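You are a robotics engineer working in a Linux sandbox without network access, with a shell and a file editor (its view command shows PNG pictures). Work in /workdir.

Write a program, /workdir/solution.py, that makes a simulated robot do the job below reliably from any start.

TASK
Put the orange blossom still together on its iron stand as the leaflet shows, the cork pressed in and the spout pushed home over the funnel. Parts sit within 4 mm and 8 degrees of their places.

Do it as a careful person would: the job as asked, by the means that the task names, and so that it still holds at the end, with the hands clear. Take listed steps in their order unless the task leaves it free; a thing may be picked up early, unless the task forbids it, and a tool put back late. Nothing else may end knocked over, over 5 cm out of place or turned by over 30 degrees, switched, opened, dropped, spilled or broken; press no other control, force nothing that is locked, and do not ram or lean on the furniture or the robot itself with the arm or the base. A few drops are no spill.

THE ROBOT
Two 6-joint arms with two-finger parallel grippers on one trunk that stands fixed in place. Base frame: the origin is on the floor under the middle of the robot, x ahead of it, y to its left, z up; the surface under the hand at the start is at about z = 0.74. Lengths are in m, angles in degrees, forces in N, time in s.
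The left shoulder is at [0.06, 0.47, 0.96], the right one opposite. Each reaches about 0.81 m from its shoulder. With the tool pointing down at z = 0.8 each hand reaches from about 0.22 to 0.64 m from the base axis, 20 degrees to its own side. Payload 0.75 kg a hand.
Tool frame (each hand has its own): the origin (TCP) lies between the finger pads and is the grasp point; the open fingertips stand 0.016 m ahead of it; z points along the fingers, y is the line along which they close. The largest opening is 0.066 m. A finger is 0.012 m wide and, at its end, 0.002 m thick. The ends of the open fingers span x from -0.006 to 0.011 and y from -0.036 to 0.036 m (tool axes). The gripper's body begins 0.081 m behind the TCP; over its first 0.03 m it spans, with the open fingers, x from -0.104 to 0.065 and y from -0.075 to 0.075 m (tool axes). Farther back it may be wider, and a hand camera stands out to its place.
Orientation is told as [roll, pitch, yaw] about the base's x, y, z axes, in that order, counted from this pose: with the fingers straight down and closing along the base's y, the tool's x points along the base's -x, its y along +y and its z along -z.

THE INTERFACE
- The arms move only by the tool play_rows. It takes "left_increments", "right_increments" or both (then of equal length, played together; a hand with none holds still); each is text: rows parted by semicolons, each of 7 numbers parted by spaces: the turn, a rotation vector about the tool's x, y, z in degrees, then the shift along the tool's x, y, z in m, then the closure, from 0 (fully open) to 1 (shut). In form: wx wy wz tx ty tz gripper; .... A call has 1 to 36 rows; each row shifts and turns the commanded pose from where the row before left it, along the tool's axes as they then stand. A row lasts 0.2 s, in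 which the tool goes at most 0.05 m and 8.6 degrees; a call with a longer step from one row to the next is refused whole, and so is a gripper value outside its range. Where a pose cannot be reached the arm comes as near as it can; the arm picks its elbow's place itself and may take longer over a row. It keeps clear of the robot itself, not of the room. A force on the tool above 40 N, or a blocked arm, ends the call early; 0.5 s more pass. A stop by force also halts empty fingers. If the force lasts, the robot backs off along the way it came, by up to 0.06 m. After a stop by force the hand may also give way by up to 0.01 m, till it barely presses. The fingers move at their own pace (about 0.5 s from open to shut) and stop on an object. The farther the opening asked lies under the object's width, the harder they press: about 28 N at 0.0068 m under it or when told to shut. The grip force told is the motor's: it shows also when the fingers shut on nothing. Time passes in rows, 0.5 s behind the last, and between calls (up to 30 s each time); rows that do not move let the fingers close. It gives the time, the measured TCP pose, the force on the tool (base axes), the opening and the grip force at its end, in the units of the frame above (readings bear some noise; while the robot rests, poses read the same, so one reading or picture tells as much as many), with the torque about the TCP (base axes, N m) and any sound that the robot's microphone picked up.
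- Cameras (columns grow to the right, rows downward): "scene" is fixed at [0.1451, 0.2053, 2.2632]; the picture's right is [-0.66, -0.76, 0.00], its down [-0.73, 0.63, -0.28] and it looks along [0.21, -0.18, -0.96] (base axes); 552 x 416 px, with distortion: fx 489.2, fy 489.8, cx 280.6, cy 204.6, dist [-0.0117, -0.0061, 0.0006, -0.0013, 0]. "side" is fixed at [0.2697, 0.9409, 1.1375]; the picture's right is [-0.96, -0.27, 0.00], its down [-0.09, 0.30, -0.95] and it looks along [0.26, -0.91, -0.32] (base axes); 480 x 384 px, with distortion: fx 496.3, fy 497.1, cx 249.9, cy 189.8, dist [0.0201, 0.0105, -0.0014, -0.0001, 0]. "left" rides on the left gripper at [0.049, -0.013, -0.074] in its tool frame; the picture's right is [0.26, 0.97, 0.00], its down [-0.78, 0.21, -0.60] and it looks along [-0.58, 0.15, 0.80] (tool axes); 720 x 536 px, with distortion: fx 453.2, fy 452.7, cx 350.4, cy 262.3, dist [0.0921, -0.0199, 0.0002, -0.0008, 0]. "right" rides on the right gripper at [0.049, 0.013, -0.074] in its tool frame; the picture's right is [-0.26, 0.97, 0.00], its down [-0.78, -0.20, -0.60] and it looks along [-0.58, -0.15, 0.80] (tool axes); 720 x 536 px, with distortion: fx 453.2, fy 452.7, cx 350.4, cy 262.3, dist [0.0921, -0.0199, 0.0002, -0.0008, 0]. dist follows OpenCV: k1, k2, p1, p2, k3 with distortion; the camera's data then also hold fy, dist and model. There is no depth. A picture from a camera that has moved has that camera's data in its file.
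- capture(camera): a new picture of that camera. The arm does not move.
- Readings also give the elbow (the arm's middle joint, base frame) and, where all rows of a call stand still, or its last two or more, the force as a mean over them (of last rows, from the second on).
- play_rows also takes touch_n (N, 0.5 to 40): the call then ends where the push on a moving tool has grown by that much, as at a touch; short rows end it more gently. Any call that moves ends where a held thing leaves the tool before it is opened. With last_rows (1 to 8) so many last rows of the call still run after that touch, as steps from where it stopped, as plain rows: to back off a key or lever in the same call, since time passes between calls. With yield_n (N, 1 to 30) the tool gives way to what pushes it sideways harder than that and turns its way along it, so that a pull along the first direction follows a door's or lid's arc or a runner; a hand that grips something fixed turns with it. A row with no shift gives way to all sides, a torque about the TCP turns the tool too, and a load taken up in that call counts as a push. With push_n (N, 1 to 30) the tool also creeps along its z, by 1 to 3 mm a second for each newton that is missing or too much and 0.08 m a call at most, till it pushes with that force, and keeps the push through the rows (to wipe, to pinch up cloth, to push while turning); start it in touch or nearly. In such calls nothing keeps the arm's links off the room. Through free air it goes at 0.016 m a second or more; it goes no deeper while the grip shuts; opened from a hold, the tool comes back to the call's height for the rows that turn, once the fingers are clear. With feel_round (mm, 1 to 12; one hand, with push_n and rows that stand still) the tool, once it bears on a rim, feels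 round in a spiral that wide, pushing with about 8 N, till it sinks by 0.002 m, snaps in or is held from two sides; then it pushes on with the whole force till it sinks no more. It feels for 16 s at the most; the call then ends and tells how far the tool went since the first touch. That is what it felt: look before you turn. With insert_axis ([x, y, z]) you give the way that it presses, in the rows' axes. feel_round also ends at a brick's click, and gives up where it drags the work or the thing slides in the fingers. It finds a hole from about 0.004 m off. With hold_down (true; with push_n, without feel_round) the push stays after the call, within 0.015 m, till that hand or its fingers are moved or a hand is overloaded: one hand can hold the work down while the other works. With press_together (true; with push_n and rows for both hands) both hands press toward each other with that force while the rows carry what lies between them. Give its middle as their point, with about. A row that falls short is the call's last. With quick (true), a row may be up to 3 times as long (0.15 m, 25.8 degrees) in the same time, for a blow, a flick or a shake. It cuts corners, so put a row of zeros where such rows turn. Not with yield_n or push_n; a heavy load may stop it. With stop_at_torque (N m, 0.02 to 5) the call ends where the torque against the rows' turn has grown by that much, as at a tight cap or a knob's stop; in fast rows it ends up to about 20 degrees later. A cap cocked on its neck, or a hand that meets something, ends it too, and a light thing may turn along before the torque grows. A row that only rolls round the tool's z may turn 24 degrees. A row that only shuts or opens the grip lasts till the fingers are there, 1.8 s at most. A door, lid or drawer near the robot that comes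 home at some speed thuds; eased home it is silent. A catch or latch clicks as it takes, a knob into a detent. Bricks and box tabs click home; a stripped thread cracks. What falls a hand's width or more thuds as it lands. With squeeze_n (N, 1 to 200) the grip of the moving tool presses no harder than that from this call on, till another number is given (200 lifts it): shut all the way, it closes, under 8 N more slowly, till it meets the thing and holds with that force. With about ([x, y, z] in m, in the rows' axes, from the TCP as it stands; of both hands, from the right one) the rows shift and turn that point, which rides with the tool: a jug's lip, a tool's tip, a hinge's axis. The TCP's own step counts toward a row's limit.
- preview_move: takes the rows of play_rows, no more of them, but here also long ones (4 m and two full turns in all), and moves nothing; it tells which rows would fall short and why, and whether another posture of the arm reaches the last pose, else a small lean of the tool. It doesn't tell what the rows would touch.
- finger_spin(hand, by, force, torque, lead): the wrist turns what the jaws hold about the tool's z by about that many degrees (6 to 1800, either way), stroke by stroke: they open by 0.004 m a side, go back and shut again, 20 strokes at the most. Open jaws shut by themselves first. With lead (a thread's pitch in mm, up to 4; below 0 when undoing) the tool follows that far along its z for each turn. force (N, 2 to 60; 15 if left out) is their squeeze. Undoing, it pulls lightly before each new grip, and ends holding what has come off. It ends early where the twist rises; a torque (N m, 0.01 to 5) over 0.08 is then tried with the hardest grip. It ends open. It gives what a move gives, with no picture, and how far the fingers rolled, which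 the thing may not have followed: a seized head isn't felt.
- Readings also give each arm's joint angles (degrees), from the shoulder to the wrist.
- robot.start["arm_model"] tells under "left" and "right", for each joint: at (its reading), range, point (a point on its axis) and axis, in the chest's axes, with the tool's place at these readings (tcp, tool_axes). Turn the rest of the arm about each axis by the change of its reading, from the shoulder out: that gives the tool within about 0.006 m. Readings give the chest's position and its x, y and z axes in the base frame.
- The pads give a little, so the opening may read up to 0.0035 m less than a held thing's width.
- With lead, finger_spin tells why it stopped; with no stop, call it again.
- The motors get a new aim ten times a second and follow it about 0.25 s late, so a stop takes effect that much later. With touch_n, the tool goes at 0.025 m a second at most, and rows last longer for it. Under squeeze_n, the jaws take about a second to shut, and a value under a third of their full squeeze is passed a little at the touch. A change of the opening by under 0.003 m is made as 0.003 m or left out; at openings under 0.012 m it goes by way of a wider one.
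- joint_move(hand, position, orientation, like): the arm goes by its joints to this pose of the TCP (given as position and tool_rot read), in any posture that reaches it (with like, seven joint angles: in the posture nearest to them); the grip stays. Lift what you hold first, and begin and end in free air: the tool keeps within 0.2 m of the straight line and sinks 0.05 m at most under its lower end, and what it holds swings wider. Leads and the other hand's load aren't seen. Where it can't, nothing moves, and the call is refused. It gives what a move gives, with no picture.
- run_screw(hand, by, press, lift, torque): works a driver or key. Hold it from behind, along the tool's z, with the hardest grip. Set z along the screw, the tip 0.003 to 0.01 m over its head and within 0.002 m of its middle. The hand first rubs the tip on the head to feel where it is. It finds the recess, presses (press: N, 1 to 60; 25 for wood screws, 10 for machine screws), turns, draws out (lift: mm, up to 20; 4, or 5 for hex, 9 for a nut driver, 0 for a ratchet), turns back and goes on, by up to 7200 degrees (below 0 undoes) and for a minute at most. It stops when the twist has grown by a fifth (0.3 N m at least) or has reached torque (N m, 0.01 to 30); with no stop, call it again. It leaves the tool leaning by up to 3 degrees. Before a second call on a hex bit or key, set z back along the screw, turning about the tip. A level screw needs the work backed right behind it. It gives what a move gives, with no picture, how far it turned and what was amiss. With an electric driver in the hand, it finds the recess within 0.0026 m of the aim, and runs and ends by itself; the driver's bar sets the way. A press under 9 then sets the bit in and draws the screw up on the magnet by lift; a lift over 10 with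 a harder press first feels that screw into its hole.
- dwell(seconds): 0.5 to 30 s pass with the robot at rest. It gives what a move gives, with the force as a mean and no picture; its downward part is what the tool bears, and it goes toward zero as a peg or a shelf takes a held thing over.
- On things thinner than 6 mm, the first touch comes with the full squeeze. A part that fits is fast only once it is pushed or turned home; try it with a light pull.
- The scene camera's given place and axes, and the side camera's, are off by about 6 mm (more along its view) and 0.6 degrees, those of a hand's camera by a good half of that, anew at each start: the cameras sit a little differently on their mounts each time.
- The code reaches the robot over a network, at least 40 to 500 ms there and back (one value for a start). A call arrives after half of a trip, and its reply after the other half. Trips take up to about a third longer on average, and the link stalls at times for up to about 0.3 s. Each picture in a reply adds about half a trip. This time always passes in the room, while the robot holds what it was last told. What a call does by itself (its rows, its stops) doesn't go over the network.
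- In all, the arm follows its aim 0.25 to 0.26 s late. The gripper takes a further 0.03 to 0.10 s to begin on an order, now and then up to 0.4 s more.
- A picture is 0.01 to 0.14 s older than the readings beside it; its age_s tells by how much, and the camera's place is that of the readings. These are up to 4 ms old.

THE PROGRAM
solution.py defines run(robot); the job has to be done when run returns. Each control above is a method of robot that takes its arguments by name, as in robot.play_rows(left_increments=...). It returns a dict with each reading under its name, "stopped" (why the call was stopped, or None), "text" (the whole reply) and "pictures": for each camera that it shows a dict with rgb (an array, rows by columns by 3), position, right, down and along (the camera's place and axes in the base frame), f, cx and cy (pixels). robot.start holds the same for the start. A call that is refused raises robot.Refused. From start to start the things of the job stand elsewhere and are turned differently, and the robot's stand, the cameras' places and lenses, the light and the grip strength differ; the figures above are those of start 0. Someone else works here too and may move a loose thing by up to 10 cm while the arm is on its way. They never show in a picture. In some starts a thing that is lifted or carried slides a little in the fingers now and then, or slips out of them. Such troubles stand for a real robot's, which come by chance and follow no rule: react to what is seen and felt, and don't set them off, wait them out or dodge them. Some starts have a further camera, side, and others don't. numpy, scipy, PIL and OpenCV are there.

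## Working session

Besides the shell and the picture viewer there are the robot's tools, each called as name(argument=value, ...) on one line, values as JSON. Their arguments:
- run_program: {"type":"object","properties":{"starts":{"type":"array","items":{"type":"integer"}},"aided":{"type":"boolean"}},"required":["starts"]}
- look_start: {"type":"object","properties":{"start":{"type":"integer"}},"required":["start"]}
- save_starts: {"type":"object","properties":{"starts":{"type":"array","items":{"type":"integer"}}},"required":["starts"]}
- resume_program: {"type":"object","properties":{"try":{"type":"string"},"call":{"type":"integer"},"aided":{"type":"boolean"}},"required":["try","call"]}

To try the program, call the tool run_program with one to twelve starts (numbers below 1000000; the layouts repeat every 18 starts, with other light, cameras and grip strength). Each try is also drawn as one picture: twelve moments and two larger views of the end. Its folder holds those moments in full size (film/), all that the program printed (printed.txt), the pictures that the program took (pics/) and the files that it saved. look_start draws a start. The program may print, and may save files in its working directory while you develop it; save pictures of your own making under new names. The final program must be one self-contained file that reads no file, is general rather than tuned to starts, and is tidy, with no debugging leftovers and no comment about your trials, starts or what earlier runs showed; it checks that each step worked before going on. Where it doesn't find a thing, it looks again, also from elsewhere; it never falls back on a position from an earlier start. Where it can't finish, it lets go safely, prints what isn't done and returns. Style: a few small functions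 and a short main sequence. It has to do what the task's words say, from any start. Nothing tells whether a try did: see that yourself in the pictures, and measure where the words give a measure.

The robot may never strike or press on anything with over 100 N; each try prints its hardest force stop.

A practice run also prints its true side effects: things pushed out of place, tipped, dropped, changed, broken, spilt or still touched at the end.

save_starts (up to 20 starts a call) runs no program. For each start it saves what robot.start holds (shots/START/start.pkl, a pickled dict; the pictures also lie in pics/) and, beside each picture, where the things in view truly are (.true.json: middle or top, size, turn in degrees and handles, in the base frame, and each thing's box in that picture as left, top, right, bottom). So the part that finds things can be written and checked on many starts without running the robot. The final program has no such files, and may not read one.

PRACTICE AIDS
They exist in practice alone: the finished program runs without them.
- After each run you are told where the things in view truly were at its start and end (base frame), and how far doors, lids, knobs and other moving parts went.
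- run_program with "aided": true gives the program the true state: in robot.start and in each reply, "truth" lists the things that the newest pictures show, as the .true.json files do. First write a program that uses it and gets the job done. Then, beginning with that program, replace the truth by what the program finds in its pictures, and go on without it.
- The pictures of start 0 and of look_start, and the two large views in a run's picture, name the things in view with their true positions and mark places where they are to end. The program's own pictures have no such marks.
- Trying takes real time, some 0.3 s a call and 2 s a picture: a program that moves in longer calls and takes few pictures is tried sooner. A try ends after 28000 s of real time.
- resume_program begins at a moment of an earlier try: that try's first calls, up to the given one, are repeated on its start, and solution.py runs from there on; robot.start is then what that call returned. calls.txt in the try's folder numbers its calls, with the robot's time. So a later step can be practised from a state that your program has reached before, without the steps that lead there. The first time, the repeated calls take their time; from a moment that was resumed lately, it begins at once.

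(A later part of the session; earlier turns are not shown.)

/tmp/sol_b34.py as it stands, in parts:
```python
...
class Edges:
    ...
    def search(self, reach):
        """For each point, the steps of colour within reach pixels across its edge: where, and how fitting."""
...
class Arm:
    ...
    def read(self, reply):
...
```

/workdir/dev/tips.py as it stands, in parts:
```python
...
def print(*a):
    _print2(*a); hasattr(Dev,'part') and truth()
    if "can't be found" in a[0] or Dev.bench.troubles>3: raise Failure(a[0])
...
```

View /workdir/v/m1.png

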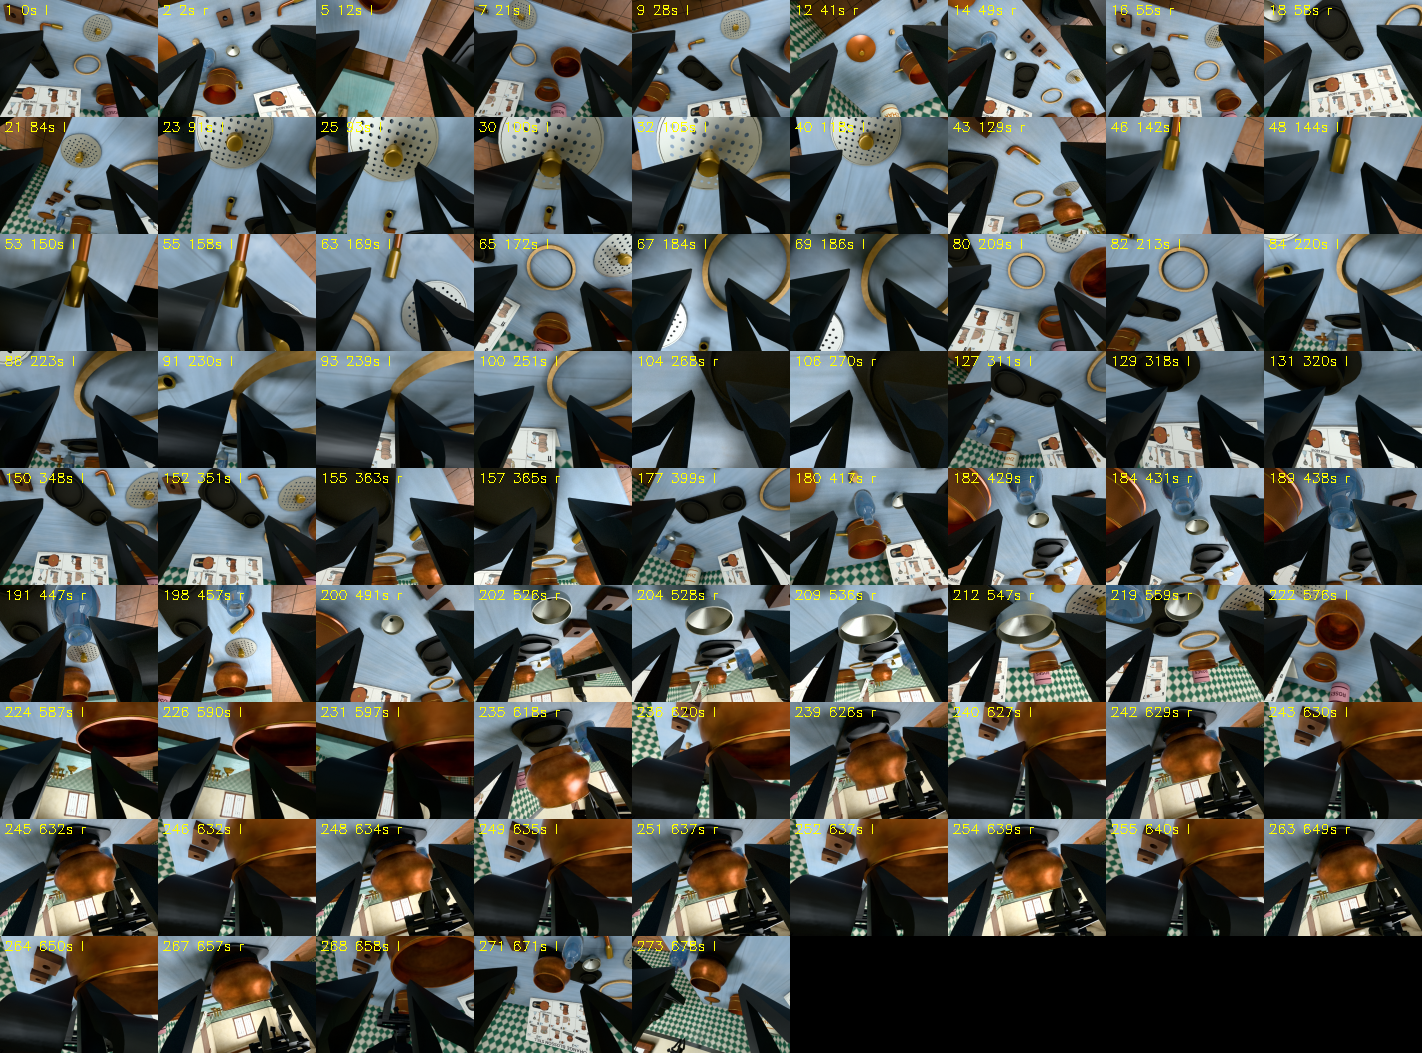

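View /workdir/v/m2.png

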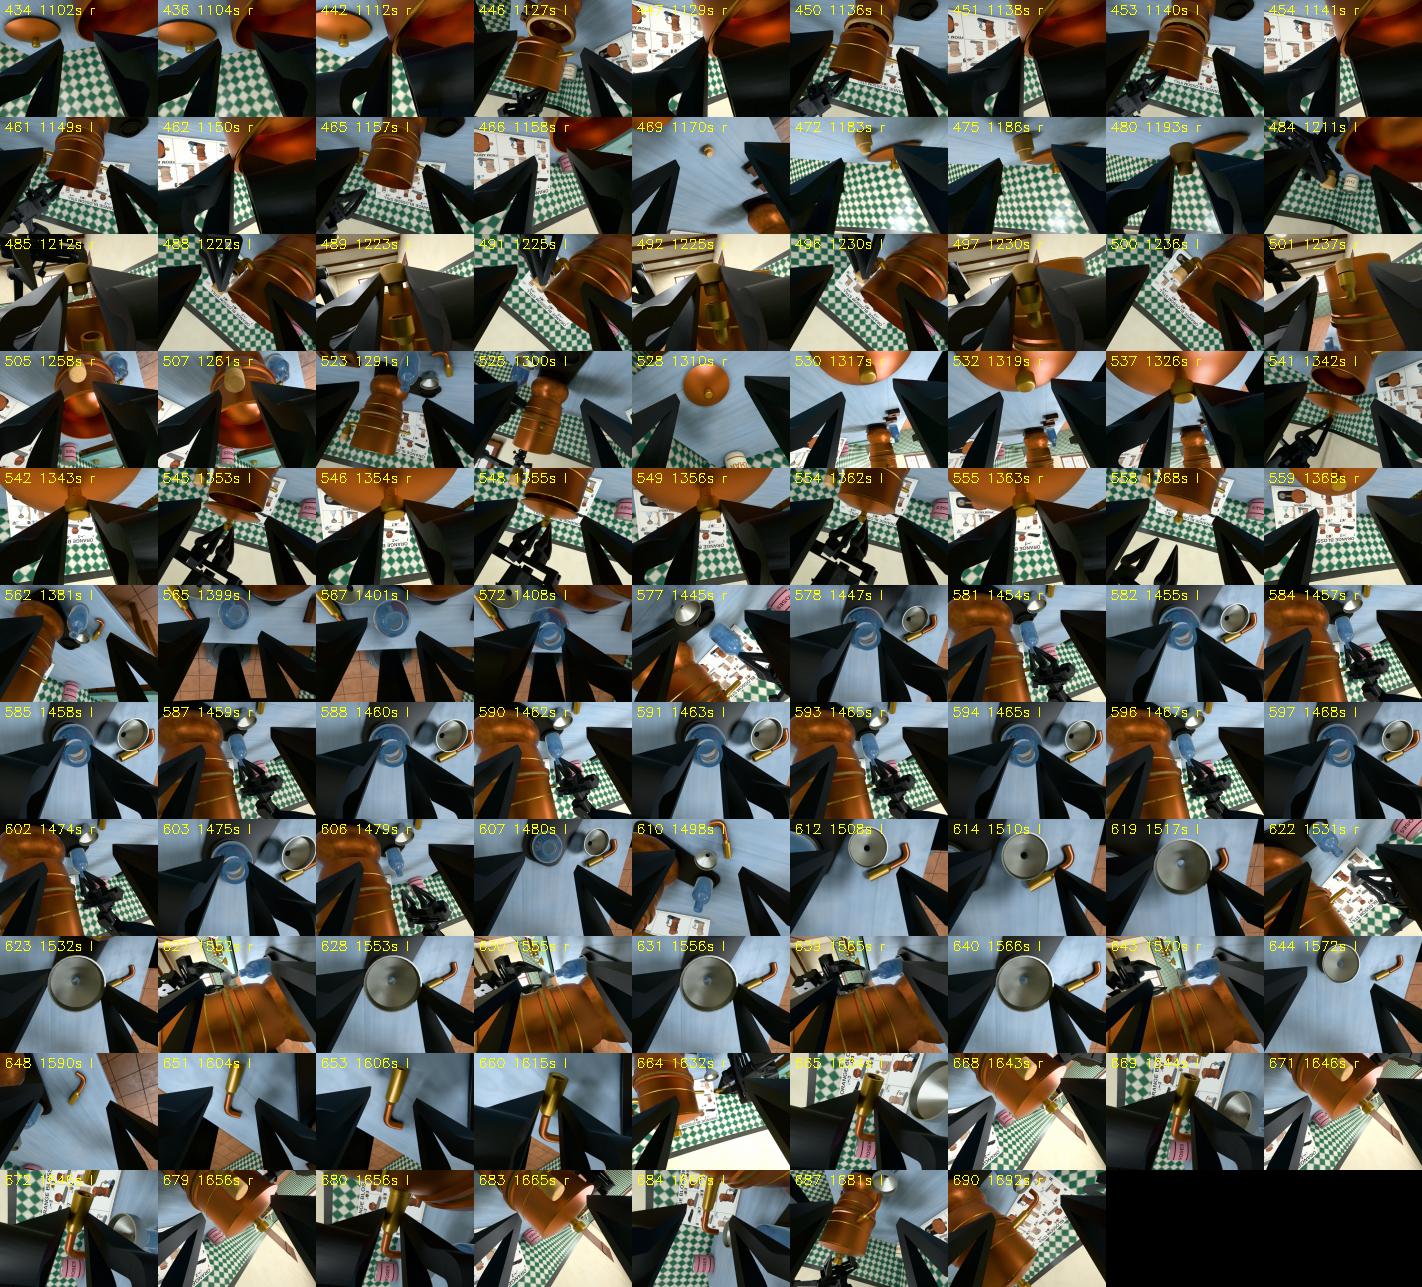

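```bash
cd /workdir; cat dev/hook.py; ls runs | tail -60 | tr '\n' ' '; sed -n 1,200p src/c1_parts.py
```

```text
import pickle,time,base64,zlib,traceback
np.set_printoptions(precision=1,suppress=True,linewidth=200,sign=' ')
_print=print
class Dev:
    limit=1200; step=0; skip=0; depth=0; troubles=[]; calls=0; pics=0; t0=time.time(); truth={}; clock=0; f=open('log.txt','w'); tape=[]; force={}; errs={}
def log(*a):
    _print('%3d %4.0f'%(Dev.calls,Dev.clock),*a,file=Dev.f,flush=True)
class Rec:
    def __init__(s,r): s.r=r; s.start=r.start; s.Refused=r.Refused
    def __getattr__(s,n):
        def f(**k):
            d=getattr(s.r,n)(**k); Dev.calls+=1; Dev.clock=d.get('clock',Dev.clock)
            if 'truth' in d and n=='capture': Dev.truth={TRUE_NAMES[t['name']]:t for t in (d['truth']['things'] if isinstance(d['truth'],dict) else d['truth']) if t['name'] in TRUE_NAMES}
            for h in('left','right'):
                if h+'_contact_force' in d: Dev.force[h]=np.array(d[h+'_contact_force'])
            for key in d:
                if 'sound' in key or 'heard' in key: log('SOUND',key,d[key])
            if d.get('stopped'): log('STOP',d['stopped'])
            Dev.last=d; Dev.tape.append(('reply',Dev.calls,n,k,{a:v for a,v in d.items() if a not in('pictures','text','truth')}))
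            if Dev.calls>Dev.limit: raise SystemError('call limit')
            return d
        return f
def snapshot(b):
    T=b.doubt.things
    return dict(P=b.doubt.P.astype('f8'),things=[(T.index(t.parent) if t.parent else None,t.local) for t in T],lost={k:p.lost for k,p in b.parts.items()},
        arms=[dict(aim=a.aim,sag=a.sag,free_sag=a.free_sag,slack=a.slack,opening=a.opening,gap=a.gap,held=a.held and a.held.name,bound=a.bound,read=a.joints.read) for a in b.arms],
        top=getattr(b,'top',None),surveyed=b.surveyed,calls=Dev.calls,pics=Dev.pics,step=Dev.step,snapped=b.snapped,berth=b.berth,fallen={k:p.fallen for k,p in b.parts.items()})
def revive(b,s):
    while len(b.doubt.things)<len(s['things']): Thing(b.doubt)
    T=b.doubt.things; b.doubt.P=s['P'].copy()
    for t,(p,l) in zip(T,s['things']): t.parent,t.local=(None if p is None else T[p]),l
    for k,v in s['lost'].items(): b.parts[k].lost=v
    for a,d in zip(b.arms,s['arms']):
        d=dict(d); a.joints.read=d.pop('read'); h=d.pop('held'); a.held=h and b.parts[h]; a.__dict__.update(d)
    b.top=s['top']; b.surveyed=s['surveyed']; Dev.calls=s['calls']; Dev.pics=s['pics']; Dev.skip=s['step']; b.snapped=s['snapped']; b.berth=s['berth']
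    for k,v in s['fallen'].items(): b.parts[k].fallen=v
def mark(b,name):
    pickle.dump(snapshot(b),open('snap_%04d.pkl'%Dev.calls,'wb')); log('=====',name); name in('end','inspect') and pickle.dump(Dev.tape,open('tape.pkl','wb'))
def _hook(b,arm,view,scores,shown,lost):
    Dev.pics+=1; sc=b.scenery(arm)
    im=overlay(view,sc[:-1],sc); nm=lambda t:getattr(t,'name','f')
    txt=' '.join('%s %.2f'%(nm(t)[:5],s) for t,s in scores.items())+''.join(' +'+p.name for p in lost if not p.lost)
    label(im,'%d %s '%(Dev.calls,arm.name[0])+txt); cv2.imwrite('o%04d.jpg'%Dev.calls,im,[1,85])
    extra=''
    if any(p.lost for p in lost): extra+=' LOST '+','.join(p.name for p in lost if p.lost)
    Dev.errs.update({k:1000*(b.parts[k].middle()-apply(b.parts[k].at,b.parts[k].shape.middle)+apply(b.parts[k].at,np.array(CENTRES[k])/1000)-t['centre']) for k,t in Dev.truth.items() if not b.parts[k].lost})
    p=getattr(Dev,'part',None)
    if p is not None and p.name in Dev.truth and not p.lost:
        t=Dev.truth[p.name]; extra+=' | err %s tilt %.1f/%.1f'%(Dev.errs[p.name],angle(p.at[:3,2],UP),t['tilt'])
        if p.name in('cooler','spout','stand'): extra+=' yaw %.1f/%.1f'%(heading(p.at[:3,0]),t['yaw'])
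        s=p.kind.support
        if s in Dev.errs and norm((p.middle()-b.parts[s].middle())[:2])<0.16:
            extra+=' rel %s'%(Dev.errs[p.name]-Dev.errs[s])
    if p is not None and p.kind.support and not p.lost:
        o=p.middle()-apply(b.parts[p.kind.support].at@p.kind.seat,p.shape.middle)
        if norm(o)<0.1: extra+=' off %s'%(1000*o)
    for a in b.arms:
        if a.held is not None: c=change(PAD,a.pad.local); extra+=' pad %s'%np.r_[c[:3]*1000,np.degrees(c[3:])]
    log('look',arm.name[0],txt+extra)
    pic=Dev.last['pictures'][arm.name]; cam=pose(pic['position'],np.c_[pic['right'],pic['down'],pic['along']])
    Dev.tape.append(('look',Dev.calls,arm.name,view.lens.at,{k:p.at for k,p in b.parts.items() if not p.lost},[f.at for a in b.arms for f in a.fingers],sc[-1].balls,
        {k:v for k,v in pic.items() if k!='rgb'},cam,links(arm.side,arm.joints.read)[6],{nm(t):s for t,s in scores.items()},Dev.truth,[a.held and a.held.name for a in b.arms]))
    cv2.imwrite('r%04d.png'%Dev.calls,pic['rgb'][:,:,::-1])
Bench.hook=_hook
def _wrap(cls,name,after=None,before=None):
    f=getattr(cls,name) if cls else globals()[name]
    def g(*a,**k):
        if before: before(*a,**k)
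        r=f(*a,**k)
        if after: after(r,*a,**k)
        return r
    if cls: setattr(cls,name,g)
    else: globals()[name]=g
def _followed(r,b,paths,**k):
  for arm,path in paths.items():
    want=b.arms and arm.joints.parent.at@links(arm.side,path[-1])[6]@arm.tool.local; c=change(want,arm.tool.at)
    log('  go',arm.name[0],len(path),'at',np.round(arm.tool.at[:3,3]*1000).astype(int),'miss',c[:3]*1000,'%.1fd'%np.degrees(norm(c[3:])),'sag',arm.sag,'F',arm.force,'gap %.1f'%(arm.gap*1000))
_wrap(Bench,'follow',_followed)
def _played(r,b,paths,**k):
    for a,p in paths.items(): Dev.tape.append(('play',Dev.calls,a.name,joints_for(a.side,a.aim),a.joints.read.copy(),np.array(p)-a.joints.local,a.held and a.held.name,Dev.force[a.name],Dev.clock))
_wrap(Bench,'play',_played)
_wrap(Bench,'grip',lambda r,b,arm,*a,**k:log('grip',arm.name[0],'gap %.1f'%(arm.gap*1000),'force',Dev.last[arm.name+'_gripper_force']))
def _carry(b,part,leg,*a):
    Dev.part=part
    if leg.arm is None: return log('LEG none')
    T=part.at@leg.grip; E=(leg.support.at if leg.support else UPRIGHT)@leg.local@leg.grip
    log('LEG',part.name,leg.arm.name,'ease %.2f'%leg.ease,'to',leg.support.name if leg.support else leg.local[:2,3]*1000,'tilt %.0f az %.0f -> tilt %.0f az %.0f'%(angle(T[:3,2],-UP),heading(T[:3,2]),angle(E[:3,2],-UP),heading(E[:3,2])))
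_wrap(None,'carry',None,_carry)
for _n in('take','set_down','let_go','inspect','free_hands','review'): _wrap(None,_n,None,lambda b,*a,_n=_n,**k:mark(b,_n))
for _n in('press_down','press_cork','look_over'): _wrap(None,_n,None,lambda b,*a,_n=_n,**k:mark(b,_n))
for _n in('run','lower','rise'): _wrap(Seating,_n,None,lambda s,*a,_n=_n,**k:mark(s.bench,'seat.'+_n))
_wrap(Seating,'look',lambda r,s,*a:log('offset %.1f %.1f turned %.1f'%tuple(np.array(s.offset())*(1000,1000,1))))
def _gauged(r,b,p):
    if p.name in STACKED:
        s=b.parts[p.kind.support]; txt=''
        if s.name in Dev.truth and 'stand' in Dev.truth:
            t=Dev.truth['stand']; txt=' true %s'%(1000*(np.array(Dev.truth[s.name]['centre'])-t['centre']-level(t['yaw'])*(-0.06-CENTRES['stand'][0]/1000))[:2])
        log('GAUGE',p.name,'off',1000*(s.at-ideal(s))[:2,3],txt)
_wrap(None,'gauge',_gauged)
def _part(b,p,*a): Dev.part=p
_wrap(None,'inspect',None,_part)
def _sat(r,b,p,*a):
    if p.parent: log('SITS',p.name,r,'%.1f %.1f %.1f'%tuple(np.array(misfit(p,b.parts[p.kind.support].at@p.kind.seat))*(1000,1000,1)))
_wrap(None,'sits',_sat)
def _pull(b,arm,part,grip,track):
    Dev.part=part; log('LEG pull',part.name,arm.name,*['%s %.0f'%(1000*t[:2,3],heading(t[:3,0])) for t in track[[0,-1]]])
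_wrap(None,'pull',None,_pull)
def print(*a):
    log(*a); Dev.troubles.append(str(a[0]))
_persist=persist
def persist(b,step,*details):
    if Dev.depth==0:
        Dev.step+=1
        if Dev.step<Dev.skip: return
        if Dev.step==Dev.skip and any(a.held for a in b.arms): free_hands(b)
    def guarded(b,*d):
        if d: Dev.part=d[0]
        try: return step(b,*d)
        except (Trouble,Failure,SystemError): raise
        except Exception as e: log('BUG',traceback.format_exc()); raise Trouble('BUG %r'%e)
    log('STEP',step.__name__,*[d.name for d in details[:1]]); Dev.depth+=1
    try: _persist(b,guarded,*details)
    finally: Dev.depth-=1
_init=Bench.__init__
def _begin(b,robot):
    if 'SNAP' in globals(): robot.start=dict(robot.start,pictures={'scene':None}); globals()['free_top']=lambda p:None
    _init(b,robot); Dev.bench=b
    if 'SNAP' in globals(): revive(b,pickle.loads(zlib.decompress(base64.b64decode(SNAP[min(SNAP,key=lambda t:abs(t-robot.start['clock']))]))))
Bench.__init__=_begin
_run=run
def run(robot):
    try: _run(Rec(robot))
    except Exception: log(traceback.format_exc()); _print(traceback.format_exc()[-200:])
    mark(Dev.bench,'end'); _print(Dev.calls,'calls',len(Dev.troubles),'troubles',*[t[:120] for t in Dev.troubles if t.startswith('Giv')])
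025_start50 025_start51 025_start52 025_start53 025_start54 025_start55 025_start57 025_start58 025_start59 025_start60 026_start49 027_start49 028_start56 028_start61 028_start62 028_start63 028_start64 028_start65 028_start66 028_start67 028_start68 028_start71 028_start77 028_start78 029_start100 029_start101 029_start102 029_start103 029_start104 029_start105 029_start106 029_start107 029_start108 029_start109 029_start110 029_start111 030_start104 031_start104 032_start118 032_start119 032_start121 032_start123 032_start125 032_start128 033_start133 033_start134 033_start136 033_start137 034_start200 034_start201 034_start202 034_start203 034_start204 034_start205 034_start206 034_start207 034_start208 034_start209 034_start210 034_start211 

# ---------------------------------------------------------------- the things on the table (mm)

# Grips are tool poses in a part's frame, on a place of the given width. Rests are the ways in which it
# can lie on the table, the usual one first. Its seat is its pose on its support, reached from the entry.
Kind = namedtuple("Kind", "shape rests grips width support seat entry", defaults=[None] * 5)
PAD = mm(3, 0, 8)
SEATS = (-60, 90)
CUP = (-86.2, 0, 80)


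def grips(radius, heights, tilts, back=0, inward=0, rise=0):
    """Grips all round a part's axis that close along its radius, and rise by so many mm for each degree of tilt."""
    around, height, tilt, way, spin = grid(range(0, 360, 10), heights, tilts, (90, -90) if radius else (90,), (0, 180))
    ahead = np.sign(radius * way) * (tilt / 26) ** 3   # a leaning finger overlaps a wall behind its tip
    pinch = turn(2, around) @ mm(radius, ahead, height + rise * tilt) @ turn(1, inward)
    return pinch @ pointing(way, tilt, spin) @ mm(0, 0, -back) @ inv(PAD)


def sleeve_grips(rolls, tilts):
    side, roll, tilt, spin = grid((90, -90), rolls, tilts, (0, 180))
    return mm(24, 0, 0) @ turn(0, side + roll) @ pointing(180, tilt, spin) @ mm(0, 0, -4) @ inv(PAD)


def knob(low, high, top, stuff):
    head = [(0, high), (10.7, high), (10.7, top - 1.5), (9.2, top), (0, top)]
    return lathe([(7, low), (7, high)], stuff), lathe(head, BRASS)


def seat_ring(x, outer, inner):
    profile = [(outer + .5, 4.4), (outer, 4.4), (outer, 16.8), (inner, 16.8), (inner - 2.2, 11.8), (inner - 2.2, 4.4),
               (inner - 2.7, 4.4)]
    return lathe(profile, IRON, (x, 0, 0))


def block(half, height):
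    square = half * np.array([(-1, -1), (1, -1), (1, 1), (-1, 1)])
    hole = [(8, height), (8, height + .1), (7.9, height + .1), (7.9, height)]
    return Shape(prism(square, 0, height, WOOD), lathe(hole, WOOD))


UPRIGHT = pose()
STEEP = (20, 30, 40, 50, 60)
KINDS = {
    "stand": Kind(
        Shape(prism(rounded([(-100.5, -33.9), (100.5, -17.5), (100.5, 17.5), (-100.5, 33.9)], 29.5), 0, 4.4, IRON),
              seat_ring(SEATS[0], 56.1, 53.1), seat_ring(SEATS[1], 33.5, 31)),
        [UPRIGHT], np.vstack([mm(x, 0, 0) @ grips(r, [16.5], STEEP) for x, r in zip(SEATS, (54, 32))]), 5),
    "boiler": Kind(
        Shape(lathe([(0, 0), (47.9, 0), (47.9, 14), (58.4, 25), (68.4, 39.5), (70.5, 54.8), (65.3, 71.5), (56.3, 83.6),
                     (56.1, 100), (52.9, 100), (52.9, 90)], COPPER)),
        [UPRIGHT], grips(54.5, [91], STEEP, rise=0.1), 3.2, "stand", mm(SEATS[0], 0, 4.9), mm(0, 0, 12)),
    "pan": Kind(
        Shape(lathe([(48.3, 0), (50, 0), (50, 12), (59, 12), (64.7, 22), (64.7, 64.4), (72.7, 65), (72.7, 73),
                     (72, 73), (70.2, 69), (61, 69), (61, 16), (48.2, 16), (48.2, 0), (48.3, 0)], COPPER),
              band(64.7, 45.9, 2.5)),
        [UPRIGHT], grips(66.85, [67], (0, 10, 20, 30), -16, 15), 12.4, "boiler", mm(0, 0, 88), mm(0, 0, 12)),
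    "sieve": Kind(
        Shape(lathe([(0, 0), (55.4, 0), (55.4, 3.4), (0, 3.4)], TIN), *knob(3.4, 16.7, 31, BRASS)),
        [UPRIGHT], grips(0, [26], (0, 10, 20, 25, 30, 35)), 21.4, "pan", mm(0, 0, 16), mm(0, 0, 57)),
    "ring": Kind(
        Shape(lathe([(61, 0), (68, 0), (68, 10), (60.2, 10), (60.2, 0), (61, 0)], CORK)),
        [UPRIGHT], grips(64.1, [14.5], STEEP), 7.8, "pan", mm(0, 0, 69), mm(0, 0, 4)),
    "cooler": Kind(
        Shape(lathe([(0, 0), (57.1, 0), (58.3, 5.6), (58.3, 16.9), (68.9, 16.9), (68.9, 21.5), (66.1, 24.1),
                     (66.1, 105), (62.9, 105), (62.9, 30)], COPPER),
              band(66.1, 50.1, 2),
              lathe([(8.8, 64), (8.8, 70), (4.7, 70), (4.7, 104), (3.7, 106), (0, 106)], BRASS,
                    at=(0, 0, 31.9), axis=(1, 0, 0)),
              *pipe([(-65, 0, 47), (-80.2, 0, 47), (-84.4, 0, 48.8), (-86.2, 0, 53), (-86.2, 0, 61)], 5.9, BRASS),
              lathe([(5.9, -20), (10.4, -15), (10.4, 0), (7.3, 0), (7.3, -15), (0, -15)], BRASS, CUP)),
        [UPRIGHT], grips(64.5, [86], STEEP, rise=0.2), 3.2, "pan", mm(0, 0, 62.1), mm(0, 0, 17)),
    "cork": Kind(
        Shape(lathe([(0, 0), (5.8, 0), (7, 3.5), (7, 11.4), (11, 11.4), (11, 27), (0, 27)], CORK)),
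        [mm(0, 0, 27) @ turn(0, 180), mm(0, 0, 11) @ turn(1, 90) @ mm(0, 0, -16)],
        grips(0, [15, 19], (30, 45, 60, 75, 90, 105, 120, 128, 135, 143, 150), 3), 22,
        "cooler", mm(*CUP) @ mm(0, 0, -10.2), mm(0, 0, 10.2)),
    "lid": Kind(
        Shape(lathe([(0, 0), (58.8, 0), (58.8, 7.1), (68, 7.1), (68, 8.8), (46, 17.4), (20, 22), (0, 24)], COPPER),
              *knob(23, 35.6, 50, COPPER)),
        [UPRIGHT], grips(0, [45], (10, *STEEP)), 21.2, "cooler", mm(0, 0, 98), mm(0, 0, 7)),
    "bottle": Kind(
        Shape(lathe([(0, 0), (26.8, 0), (26.8, 59.8), (21.8, 73.7), (11.4, 83.6), (11.4, 104), (7.8, 104),
                     (7.8, 83.6)], GLASS)),
        [UPRIGHT, mm(0, 0, 26.8) @ turn(1, 90) @ mm(0, 0, -50)], grips(0, [94], range(10, 81, 10)), 22.8,
        "stand", mm(SEATS[1], 0, 4.9), mm(0, 0, 12)),
    "funnel": Kind(
        Shape(lathe([(0, 0), (5.6, 0), (7, 4.1), (7, 12.7), (25.5, 35.7), (25.5, 46), (24.2, 46), (24.2, 37),
                     (4.8, 19.7)], TIN),
              lathe([(4.8, 19), (4.8, 19.7), (0, 19.7)], GLASS)),   # the throat shows what lies under it
        [UPRIGHT, mm(0, 0, 18.8) @ turn(1, 62) @ mm(0, 0, -28)], grips(0, [41], range(10, 81, 10)), 51,
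        "bottle", mm(0, 0, 86), mm(0, 0, 18)),
    "spout": Kind(
        Shape(lathe([(0, 30), (6.5, 30), (6.5, 0), (8.5, 0), (8.5, 36.6), (5, 43)], BRASS, axis=(1, 0, 0)),
              *pipe([(43, 0, 0), (65.4, 0, 0), (70.8, 0, -1.1), (75.5, 0, -4.2), (78.6, 0, -8.8), (79.7, 0, -14.3)],
                    5, COPPER),
              lathe([(5, 14.3), (5, 27), (0, 27)], COPPER, (79.7, 0, 0), (0, 0, -1))),
        [mm(0, 0, 8.2) @ turn(0, side) @ mm(-43, 0, 5) for side in (90, -90)],
        sleeve_grips(range(-30, 31, 15), range(-30, 61, 10)), 17, "cooler", mm(70, 0, 31.9), mm(36, 0, 0)),
    "cork block": Kind(block(22, 18), [UPRIGHT]),
    "funnel block": Kind(block(25, 22), [UPRIGHT]),
}
# A part that has landed the wrong way up is taken in another way, and let go in a pose from which it tips over.
UPSET = {
    "funnel": KINDS["funnel"]._replace(rests=[mm(0, 0, 25.5) @ turn(1, 90) @ mm(0, 0, -28)], width=14,
                                       grips=grips(0, [5], range(120, 151, 10), 3)),
    "spout": KINDS["spout"]._replace(rests=[mm(-25, 0, 5) @ turn(1, 68) @ turn(0, 90) @ mm(-79.7, 0, 5)],
                                     grips=sleeve_grips([0], range(-55, -29, 5))),
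}
ORDER = ("boiler", "pan", "sieve", "ring", "cooler", "cork", "lid", "bottle", "funnel", "spout")
LEFT_OF_STILL = ORDER[-3:]
STACKED = ("pan", "sieve", "ring", "cooler", "lid")
BLOCKS = ("cork block", "funnel block")
OBLONG = ("stand", "spout", *BLOCKS)
WEIGHTS = {"cooler": 4.5, "boiler": 2.5, "pan": 2.2}   # N; the others are light
```

```bash
cd /workdir; cat src/j_hands.py
```

```text
# ---------------------------------------------------------------- finding, taking and leaving parts

def missing(bench):
    return [bench.parts[name] for name in ("stand", *ORDER) if bench.parts[name].lost]


def survey(bench, least=0):
    """Looks for lost parts, in so many pictures at least: first where they were, then all over the table."""
    spots = [(*part.middle()[:2], 0.38) for part in missing(bench) if part.middle()[2] > 0]
    for x, reach, ys in ((0.4, 0.45, (0.5, 0.25, 0.02)), (0.32, 0.34, (0.1, 0.33)), (0.6, 0.45, (0.5, 0.25, 0.02)),
                         (0.47, 0.33, (0.02, 0.2, 0.38, 0.56))):
        spots += [(x, y * side, reach) for side in (1, -1) for y in ys]
    bench.surveyed = False
    try:
        for count, (x, y, reach) in enumerate(spots):
            if missing(bench) or count < least:
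                arm = bench.arms[int(y < 0)]
                bench.park(bench.other(arm))
                bench.watch(arm, np.array([x, y, TABLE]), reach, 70)
                bench.look(arm)
    finally:
        bench.surveyed = True
    for part in missing(bench):
        part.fallen = True
    if missing(bench):
        raise Trouble(f"the {missing(bench)[0].name} can't be found")


def misfit(part, at):
    """How far a part is off a pose: its middle across and along the vertical, and its turn where that shows."""
    off = part.middle() - apply(at, part.shape.middle)
    return norm(off[:2]), off[2], max(angle(part.at[:3, i], at[:3, i]) for i in ((2,) if part.round else (0, 2)))


def inspect(bench, part):
    """Finds a part on the table afresh and from close by, till two findings agree."""
    part.kind = KINDS[part.name]
    for _ in range(3):
        survey(bench)
        before, arm = part.at, bench.arms[int(part.middle()[1] < 0)]
        along = [heading(way * before[:3, 0]) for way in (1, -1) if part.name == "cooler"]
        bench.park(bench.other(arm))
        bench.watch(arm, part.middle(), 0.2 + 1.3 * part.shape.radius, 55, along)
        part.lost = True
        if part not in bench.look(arm):
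            part.lost = False
            part.lost = part not in bench.look(arm, SURE)
        across, _, turned = misfit(part, before)
        if not part.lost and across < 0.012 and turned < 12:
            return
    raise Trouble(f"it isn't clear how the {part.name} lies")


def review(bench, part):
    """Looks at a part on the still from several sides; tells whether it showed from two."""
    bearings = [heading(part.at[:3, 0]) + side for side in (-90, 90) if part.name == "spout"]
    reach, steepness, shown = 0.16 + 1.3 * part.shape.radius, 65 if part.name == "sieve" else 25, 0
    for arm in 2 * bench.arms:
        bearings.append(bench.watch(arm, part.middle(), reach, steepness, bearings[-2:]))
        shown += part in bench.look(arm, (FAIR + SURE) / 2)
        if shown == 2:
            return True
    return False


def sight(bench, arm, part):
    """Makes sure that a part is still where it was, and finds its place more exactly."""
    before = part.at
    if part not in bench.look(arm) or misfit(part, before)[0] > 0.02:
        raise Trouble(f"the {part.name} isn't where it was")


def take(bench, arm, part, grip):
    """Closes the hand on a part."""
    bench.park(bench.other(arm))
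    arm.opening = min(part.kind.width / 1000 + TAKING, WIDEST)
    bench.travel(arm, part.at @ grip @ STANDOFF)
    sight(bench, arm, part)
    bench.move({arm: part.at @ grip @ mm(0, 0, -24)}, 0.01, 0.003, tries=2)
    sight(bench, arm, part)
    bench.move({arm: part.at @ grip @ mm(0, 0, -8)}, 0.006)
    bench.move({arm: part.at @ grip}, within=0.002, tries=3)
    bench.grip(arm, 0)
    arm.hold(part, grip)
    if not arm.holds():
        raise Trouble(f"the fingers missed the {part.name}")


def way_out(bench, part):
    """The shift that takes a part out of its seat if it is in it, else up, and off what it may lean on."""
    seat = bench.parts[part.kind.support].at @ part.kind.seat
    entry, off = seat[:3, :3] @ part.kind.entry[:3, 3], (part.at - seat)[:3, 3]
    way = unit(entry)
    if norm(np.cross(off, way)) < 0.015 and -0.01 < off @ way < norm(entry) + 0.01:
        return entry + (0.025 - off @ way) * way
    shifts = 0.03 * np.array([UP, *(UP + level(bearing) for bearing in range(0, 360, 45) if part.fallen)])
    room, points = Room(bench, [part]), thinned(part.skin(), 0.005)
    return max(shifts, key=lambda by: sum(min(room.around(points + k * by, 0).min(), 0.008) for k in (0.4, 0.7, 1)))


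def lift(bench, arm):
    """Lifts the part just taken, and sees how it hangs in the fingers."""
    bench.move({arm: shifted(arm.tool.at, way_out(bench, arm.held))}, 0.006, 0.008, tries=3)
    arm.free_sag = arm.sag
    arm.tool.loosen(WOBBLE)
    if not arm.holds():
        raise Trouble(f"the {arm.held.name} didn't come along")
    bench.look(arm)


def let_go(bench, arm, support):
    """Leaves the part to its support: opens the fingers as wide as there is room, and draws back."""
    part = arm.held
    part.put(support, inv(support.at) @ part.at if support else part.at, spread(2, (1.5, 1.5, 0 if part.round else 2)))
    arm.held, part.fallen = None, False
    arm.tool.loosen(WOBBLE)
    gaps = np.minimum(part.kind.width / 1000 + np.linspace(LEAVING, TAKING, 3), WIDEST)
    room, tools = Room(bench, [part]), arm.tool.at @ np.array([UPRIGHT, STANDOFF])
    bench.grip(arm, max(gaps, key=lambda gap: min(ease_of(arm, tools, gap, room).min(), 0.7) + 5 * gap))
    back_off(bench, arm)


def back_off(bench, arm):
    """Draws the fingers back from what lies between them."""
    arm.learn(np.zeros(6))
    tool = arm.tool.at
    rise = 0.012 * (UP - tool[2, 1] * tool[:3, 1])
    corners = np.array([tool, shifted(tool @ mm(0, 0, -6), rise), shifted(tool @ STANDOFF, rise)])
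    bench.follow({arm: strung(arm.solve(corners), 0.008)})


def set_down(bench, arm, at):
    """Puts the held part down on the table."""
    bench.travel(arm, shifted(at, 0.04 * UP) @ arm.grip)
    arm.pad.loosen(SLIP / 2)
    bench.look(arm)
    bench.move({arm: shifted(at, 0.01 * UP) @ arm.grip}, 0.008, 0.003, tries=2)
    arm.free_sag = arm.sag
    for height in (0.003, -0.002, -0.002):
        before = arm.tool.at[2, 3]
        bench.move({arm: shifted(at, height * UP) @ arm.grip}, 0.003)
        if height < 0 and (arm.held.at[2, 3] < at[2, 3] + 0.001 or before - arm.tool.at[2, 3] < 0.001):
            break
    bench.relax(arm)
    let_go(bench, arm, None)
    bench.look(arm)


def pull(bench, arm, part, grip, track):
    """Slides a part along a track on the table, without bearing down on it."""
    take(bench, arm, part, grip)
    for tool in track[[*range(1, len(track)), -1]] @ grip:
        bench.move({arm: shifted(tool, np.clip((arm.tool.at - tool)[2, 3], 0, 0.007) * UP)}, 0.006)
    bench.relax(arm)
    let_go(bench, arm, None)
```

```bash
cd /workdir; cat > dev/gb.py <<'E'
import glob,re,pickle,numpy as np,sys
sys.path.insert(0,'/workdir')
np.set_printoptions(precision=1,suppress=True,linewidth=200)
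R={}
for f in sorted(glob.glob('runs/02[4-8]_*/log.txt')+glob.glob('runs/03[0-3]_*/log.txt')):
    for l in open(f):
        m=re.search(r'GAUGE (\w+) off \[(.*?)\] true \[(.*?)\]',l)
        if m: R.setdefault(m[1],[]).append(np.r_[np.array(m[2].split(),float),np.array(m[3].split(),float)])
for k,v in R.items():
    v=np.array(v); print(k,len(v),'est',np.median(v[:,:2],0),v[:,:2].std(0),'true',np.median(v[:,2:],0),v[:,2:].std(0),'err',np.median(v[:,:2]-v[:,2:],0),(v[:,:2]-v[:,2:]).std(0))
E
python3 dev/gb.py; grep -n "CENTRES" dev/draw.py | head -3; ls runs/028_start61 | grep -v -E "^(o|r|snap)" ; grep -n -E "GAUGE|SITS" runs/028_start61/log.txt
```

```text
2:CENTRES={'stand':(0,0,8.4),'boiler':(0,0,50),'pan':(0,0,36.5),'sieve':(0,0,15.5),'ring':(0,0,5),'cooler':(5,0,52.5),'lid':(0,0,25),'bottle':(0,0,52),'funnel':(0,0,23),'spout':(43,0,-10),'cork':(0,0,13.5),'cork block':(0,0,9),'funnel block':(0,0,11)}
6:    return pose(c)@R@inv(mm(*CENTRES[name]))
calls.txt
film
film.png
log.txt
pics
printed.txt
solution.py
tape.pkl
217:178  482 SITS boiler True 0.5 0.8 0.8
224:183  506 GAUGE pan off [-0.1 -1.2]  true [ 0.5 -1. ]
270:219  577 SITS pan True 0.8 -0.4 0.4
277:225  605 GAUGE sieve off [ 1.2 -2. ]  true [ 0.5 -2. ]
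346:280  696 SITS sieve True 2.1 -0.1 0.3
353:286  720 GAUGE ring off [ 1.1 -2.2]  true [ 0.5 -2. ]
395:320  793 SITS ring True 0.3 0.7 0.9
406:325  832 GAUGE cooler off [ 1.1 -2. ]  true [ 0.5 -2. ]
463:375  950 GAUGE cooler off [ 1.2 -2.1]  true [ 0.5 -2. ]
517:416 1026 SITS cooler True 1.1 0.6 0.6
560:448 1106 SITS cork True 0.2 -0.2 0.8
594:478 1184 GAUGE lid off [ 2.4  0.3]  true [ 3.5  5. ]
670:537 1284 SITS lid True 1.2 1.0 0.7
714:571 1378 SITS bottle True 0.5 0.2 0.6
763:609 1470 SITS funnel True 0.4 1.2 0.4
811:646 1555 SITS spout False 2.7 -1.1 2.6
817:652 1584 SITS spout True 0.8 -1.5 3.7
825:656 1590 SITS boiler True 1.5 -0.6 0.6
826:656 1590 SITS pan True 1.6 0.4 0.8
827:656 1590 SITS sieve True 1.5 -0.5 0.6
828:656 1590 SITS ring True 3.3 -0.2 0.2
829:656 1590 SITS cooler True 1.2 -0.2 1.1
830:656 1590 SITS cork True 0.5 -1.2 1.3
831:656 1590 SITS lid True 1.1 0.2 0.3
832:656 1590 SITS lid True 1.1 0.2 0.3
833:656 1590 SITS bottle True 1.7 -1.1 0.2
834:656 1590 SITS funnel True 1.9 1.7 0.7
835:656 1590 SITS funnel True 1.9 1.7 0.7
836:656 1590 SITS spout True 1.0 -1.6 3.9
837:656 1590 SITS spout True 1.0 -1.6 3.9
```

```bash
cd /workdir; sed -i 's/\\] true/\\] +true/' dev/gb.py; python3 dev/gb.py; python3 - <<'E'
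import glob,re,numpy as np
# stand's yaw: estimate against truth
d=[]
for f in sorted(glob.glob('/workdir/runs/02[4-8]_*/log.txt')+glob.glob('/workdir/runs/03[0-3]_*/log.txt')):
    L=[l for l in open(f) if 'look' in l and re.search(r'stand [0-9.]+',l) and 'yaw' in l]
    t=open(f).read()
    seg=t.split('STEP sort_out')[0]
    m=re.findall(r'yaw (-?[0-9.]+)/(-?[0-9.]+)',seg)
    if m: a,b=map(float,m[-1]); d.append((a-b+180)%360-180)
d=np.array(d); print(np.round(d,1),np.median(d),d.mean(),d.std())
E
```

```text
pan 20 est [ 0.1 -0.9] [0.9 0.9] true [ 0.2 -0.3] [0.8 0.9] err [ 0.2 -0.5] [0.5 0.4]
sieve 25 est [ 0.9 -0.2] [1.2 0.9] true [0.4 0. ] [0.9 0.8] err [ 0.5 -0.3] [0.6 0.3]
ring 25 est [ 1.1 -0.5] [1.1 0.9] true [ 0.4 -0.3] [0.7 0.9] err [ 0.5 -0.4] [0.6 0.5]
cooler 21 est [ 0.4 -0.5] [1.1 0.8] true [ 0.4 -0.3] [0.8 1. ] err [-0.1 -0.6] [0.6 0.5]
lid 19 est [2.  0.6] [0.6 1.1] true [3.4 5.4] [1. 1.] err [-1.2 -4.7] [1.  0.5]
[-0.3  0.2  0.1  0.1 -0.2 -0.1 -0.8 -0.7  1.3 -0.1 -0.1  0.1  0.8 -0.1
  0.  -0.7  0.1  1.2 -0.9 -0.5 -0.1 -0.1  0.  -0.5 -0.5  0.3  0.1 -0.5
  0.  -0.4 -0.2  0.3  0.9 -0.6] -0.09999999999999432 -0.05588235294117497 0.5123137690164848
```

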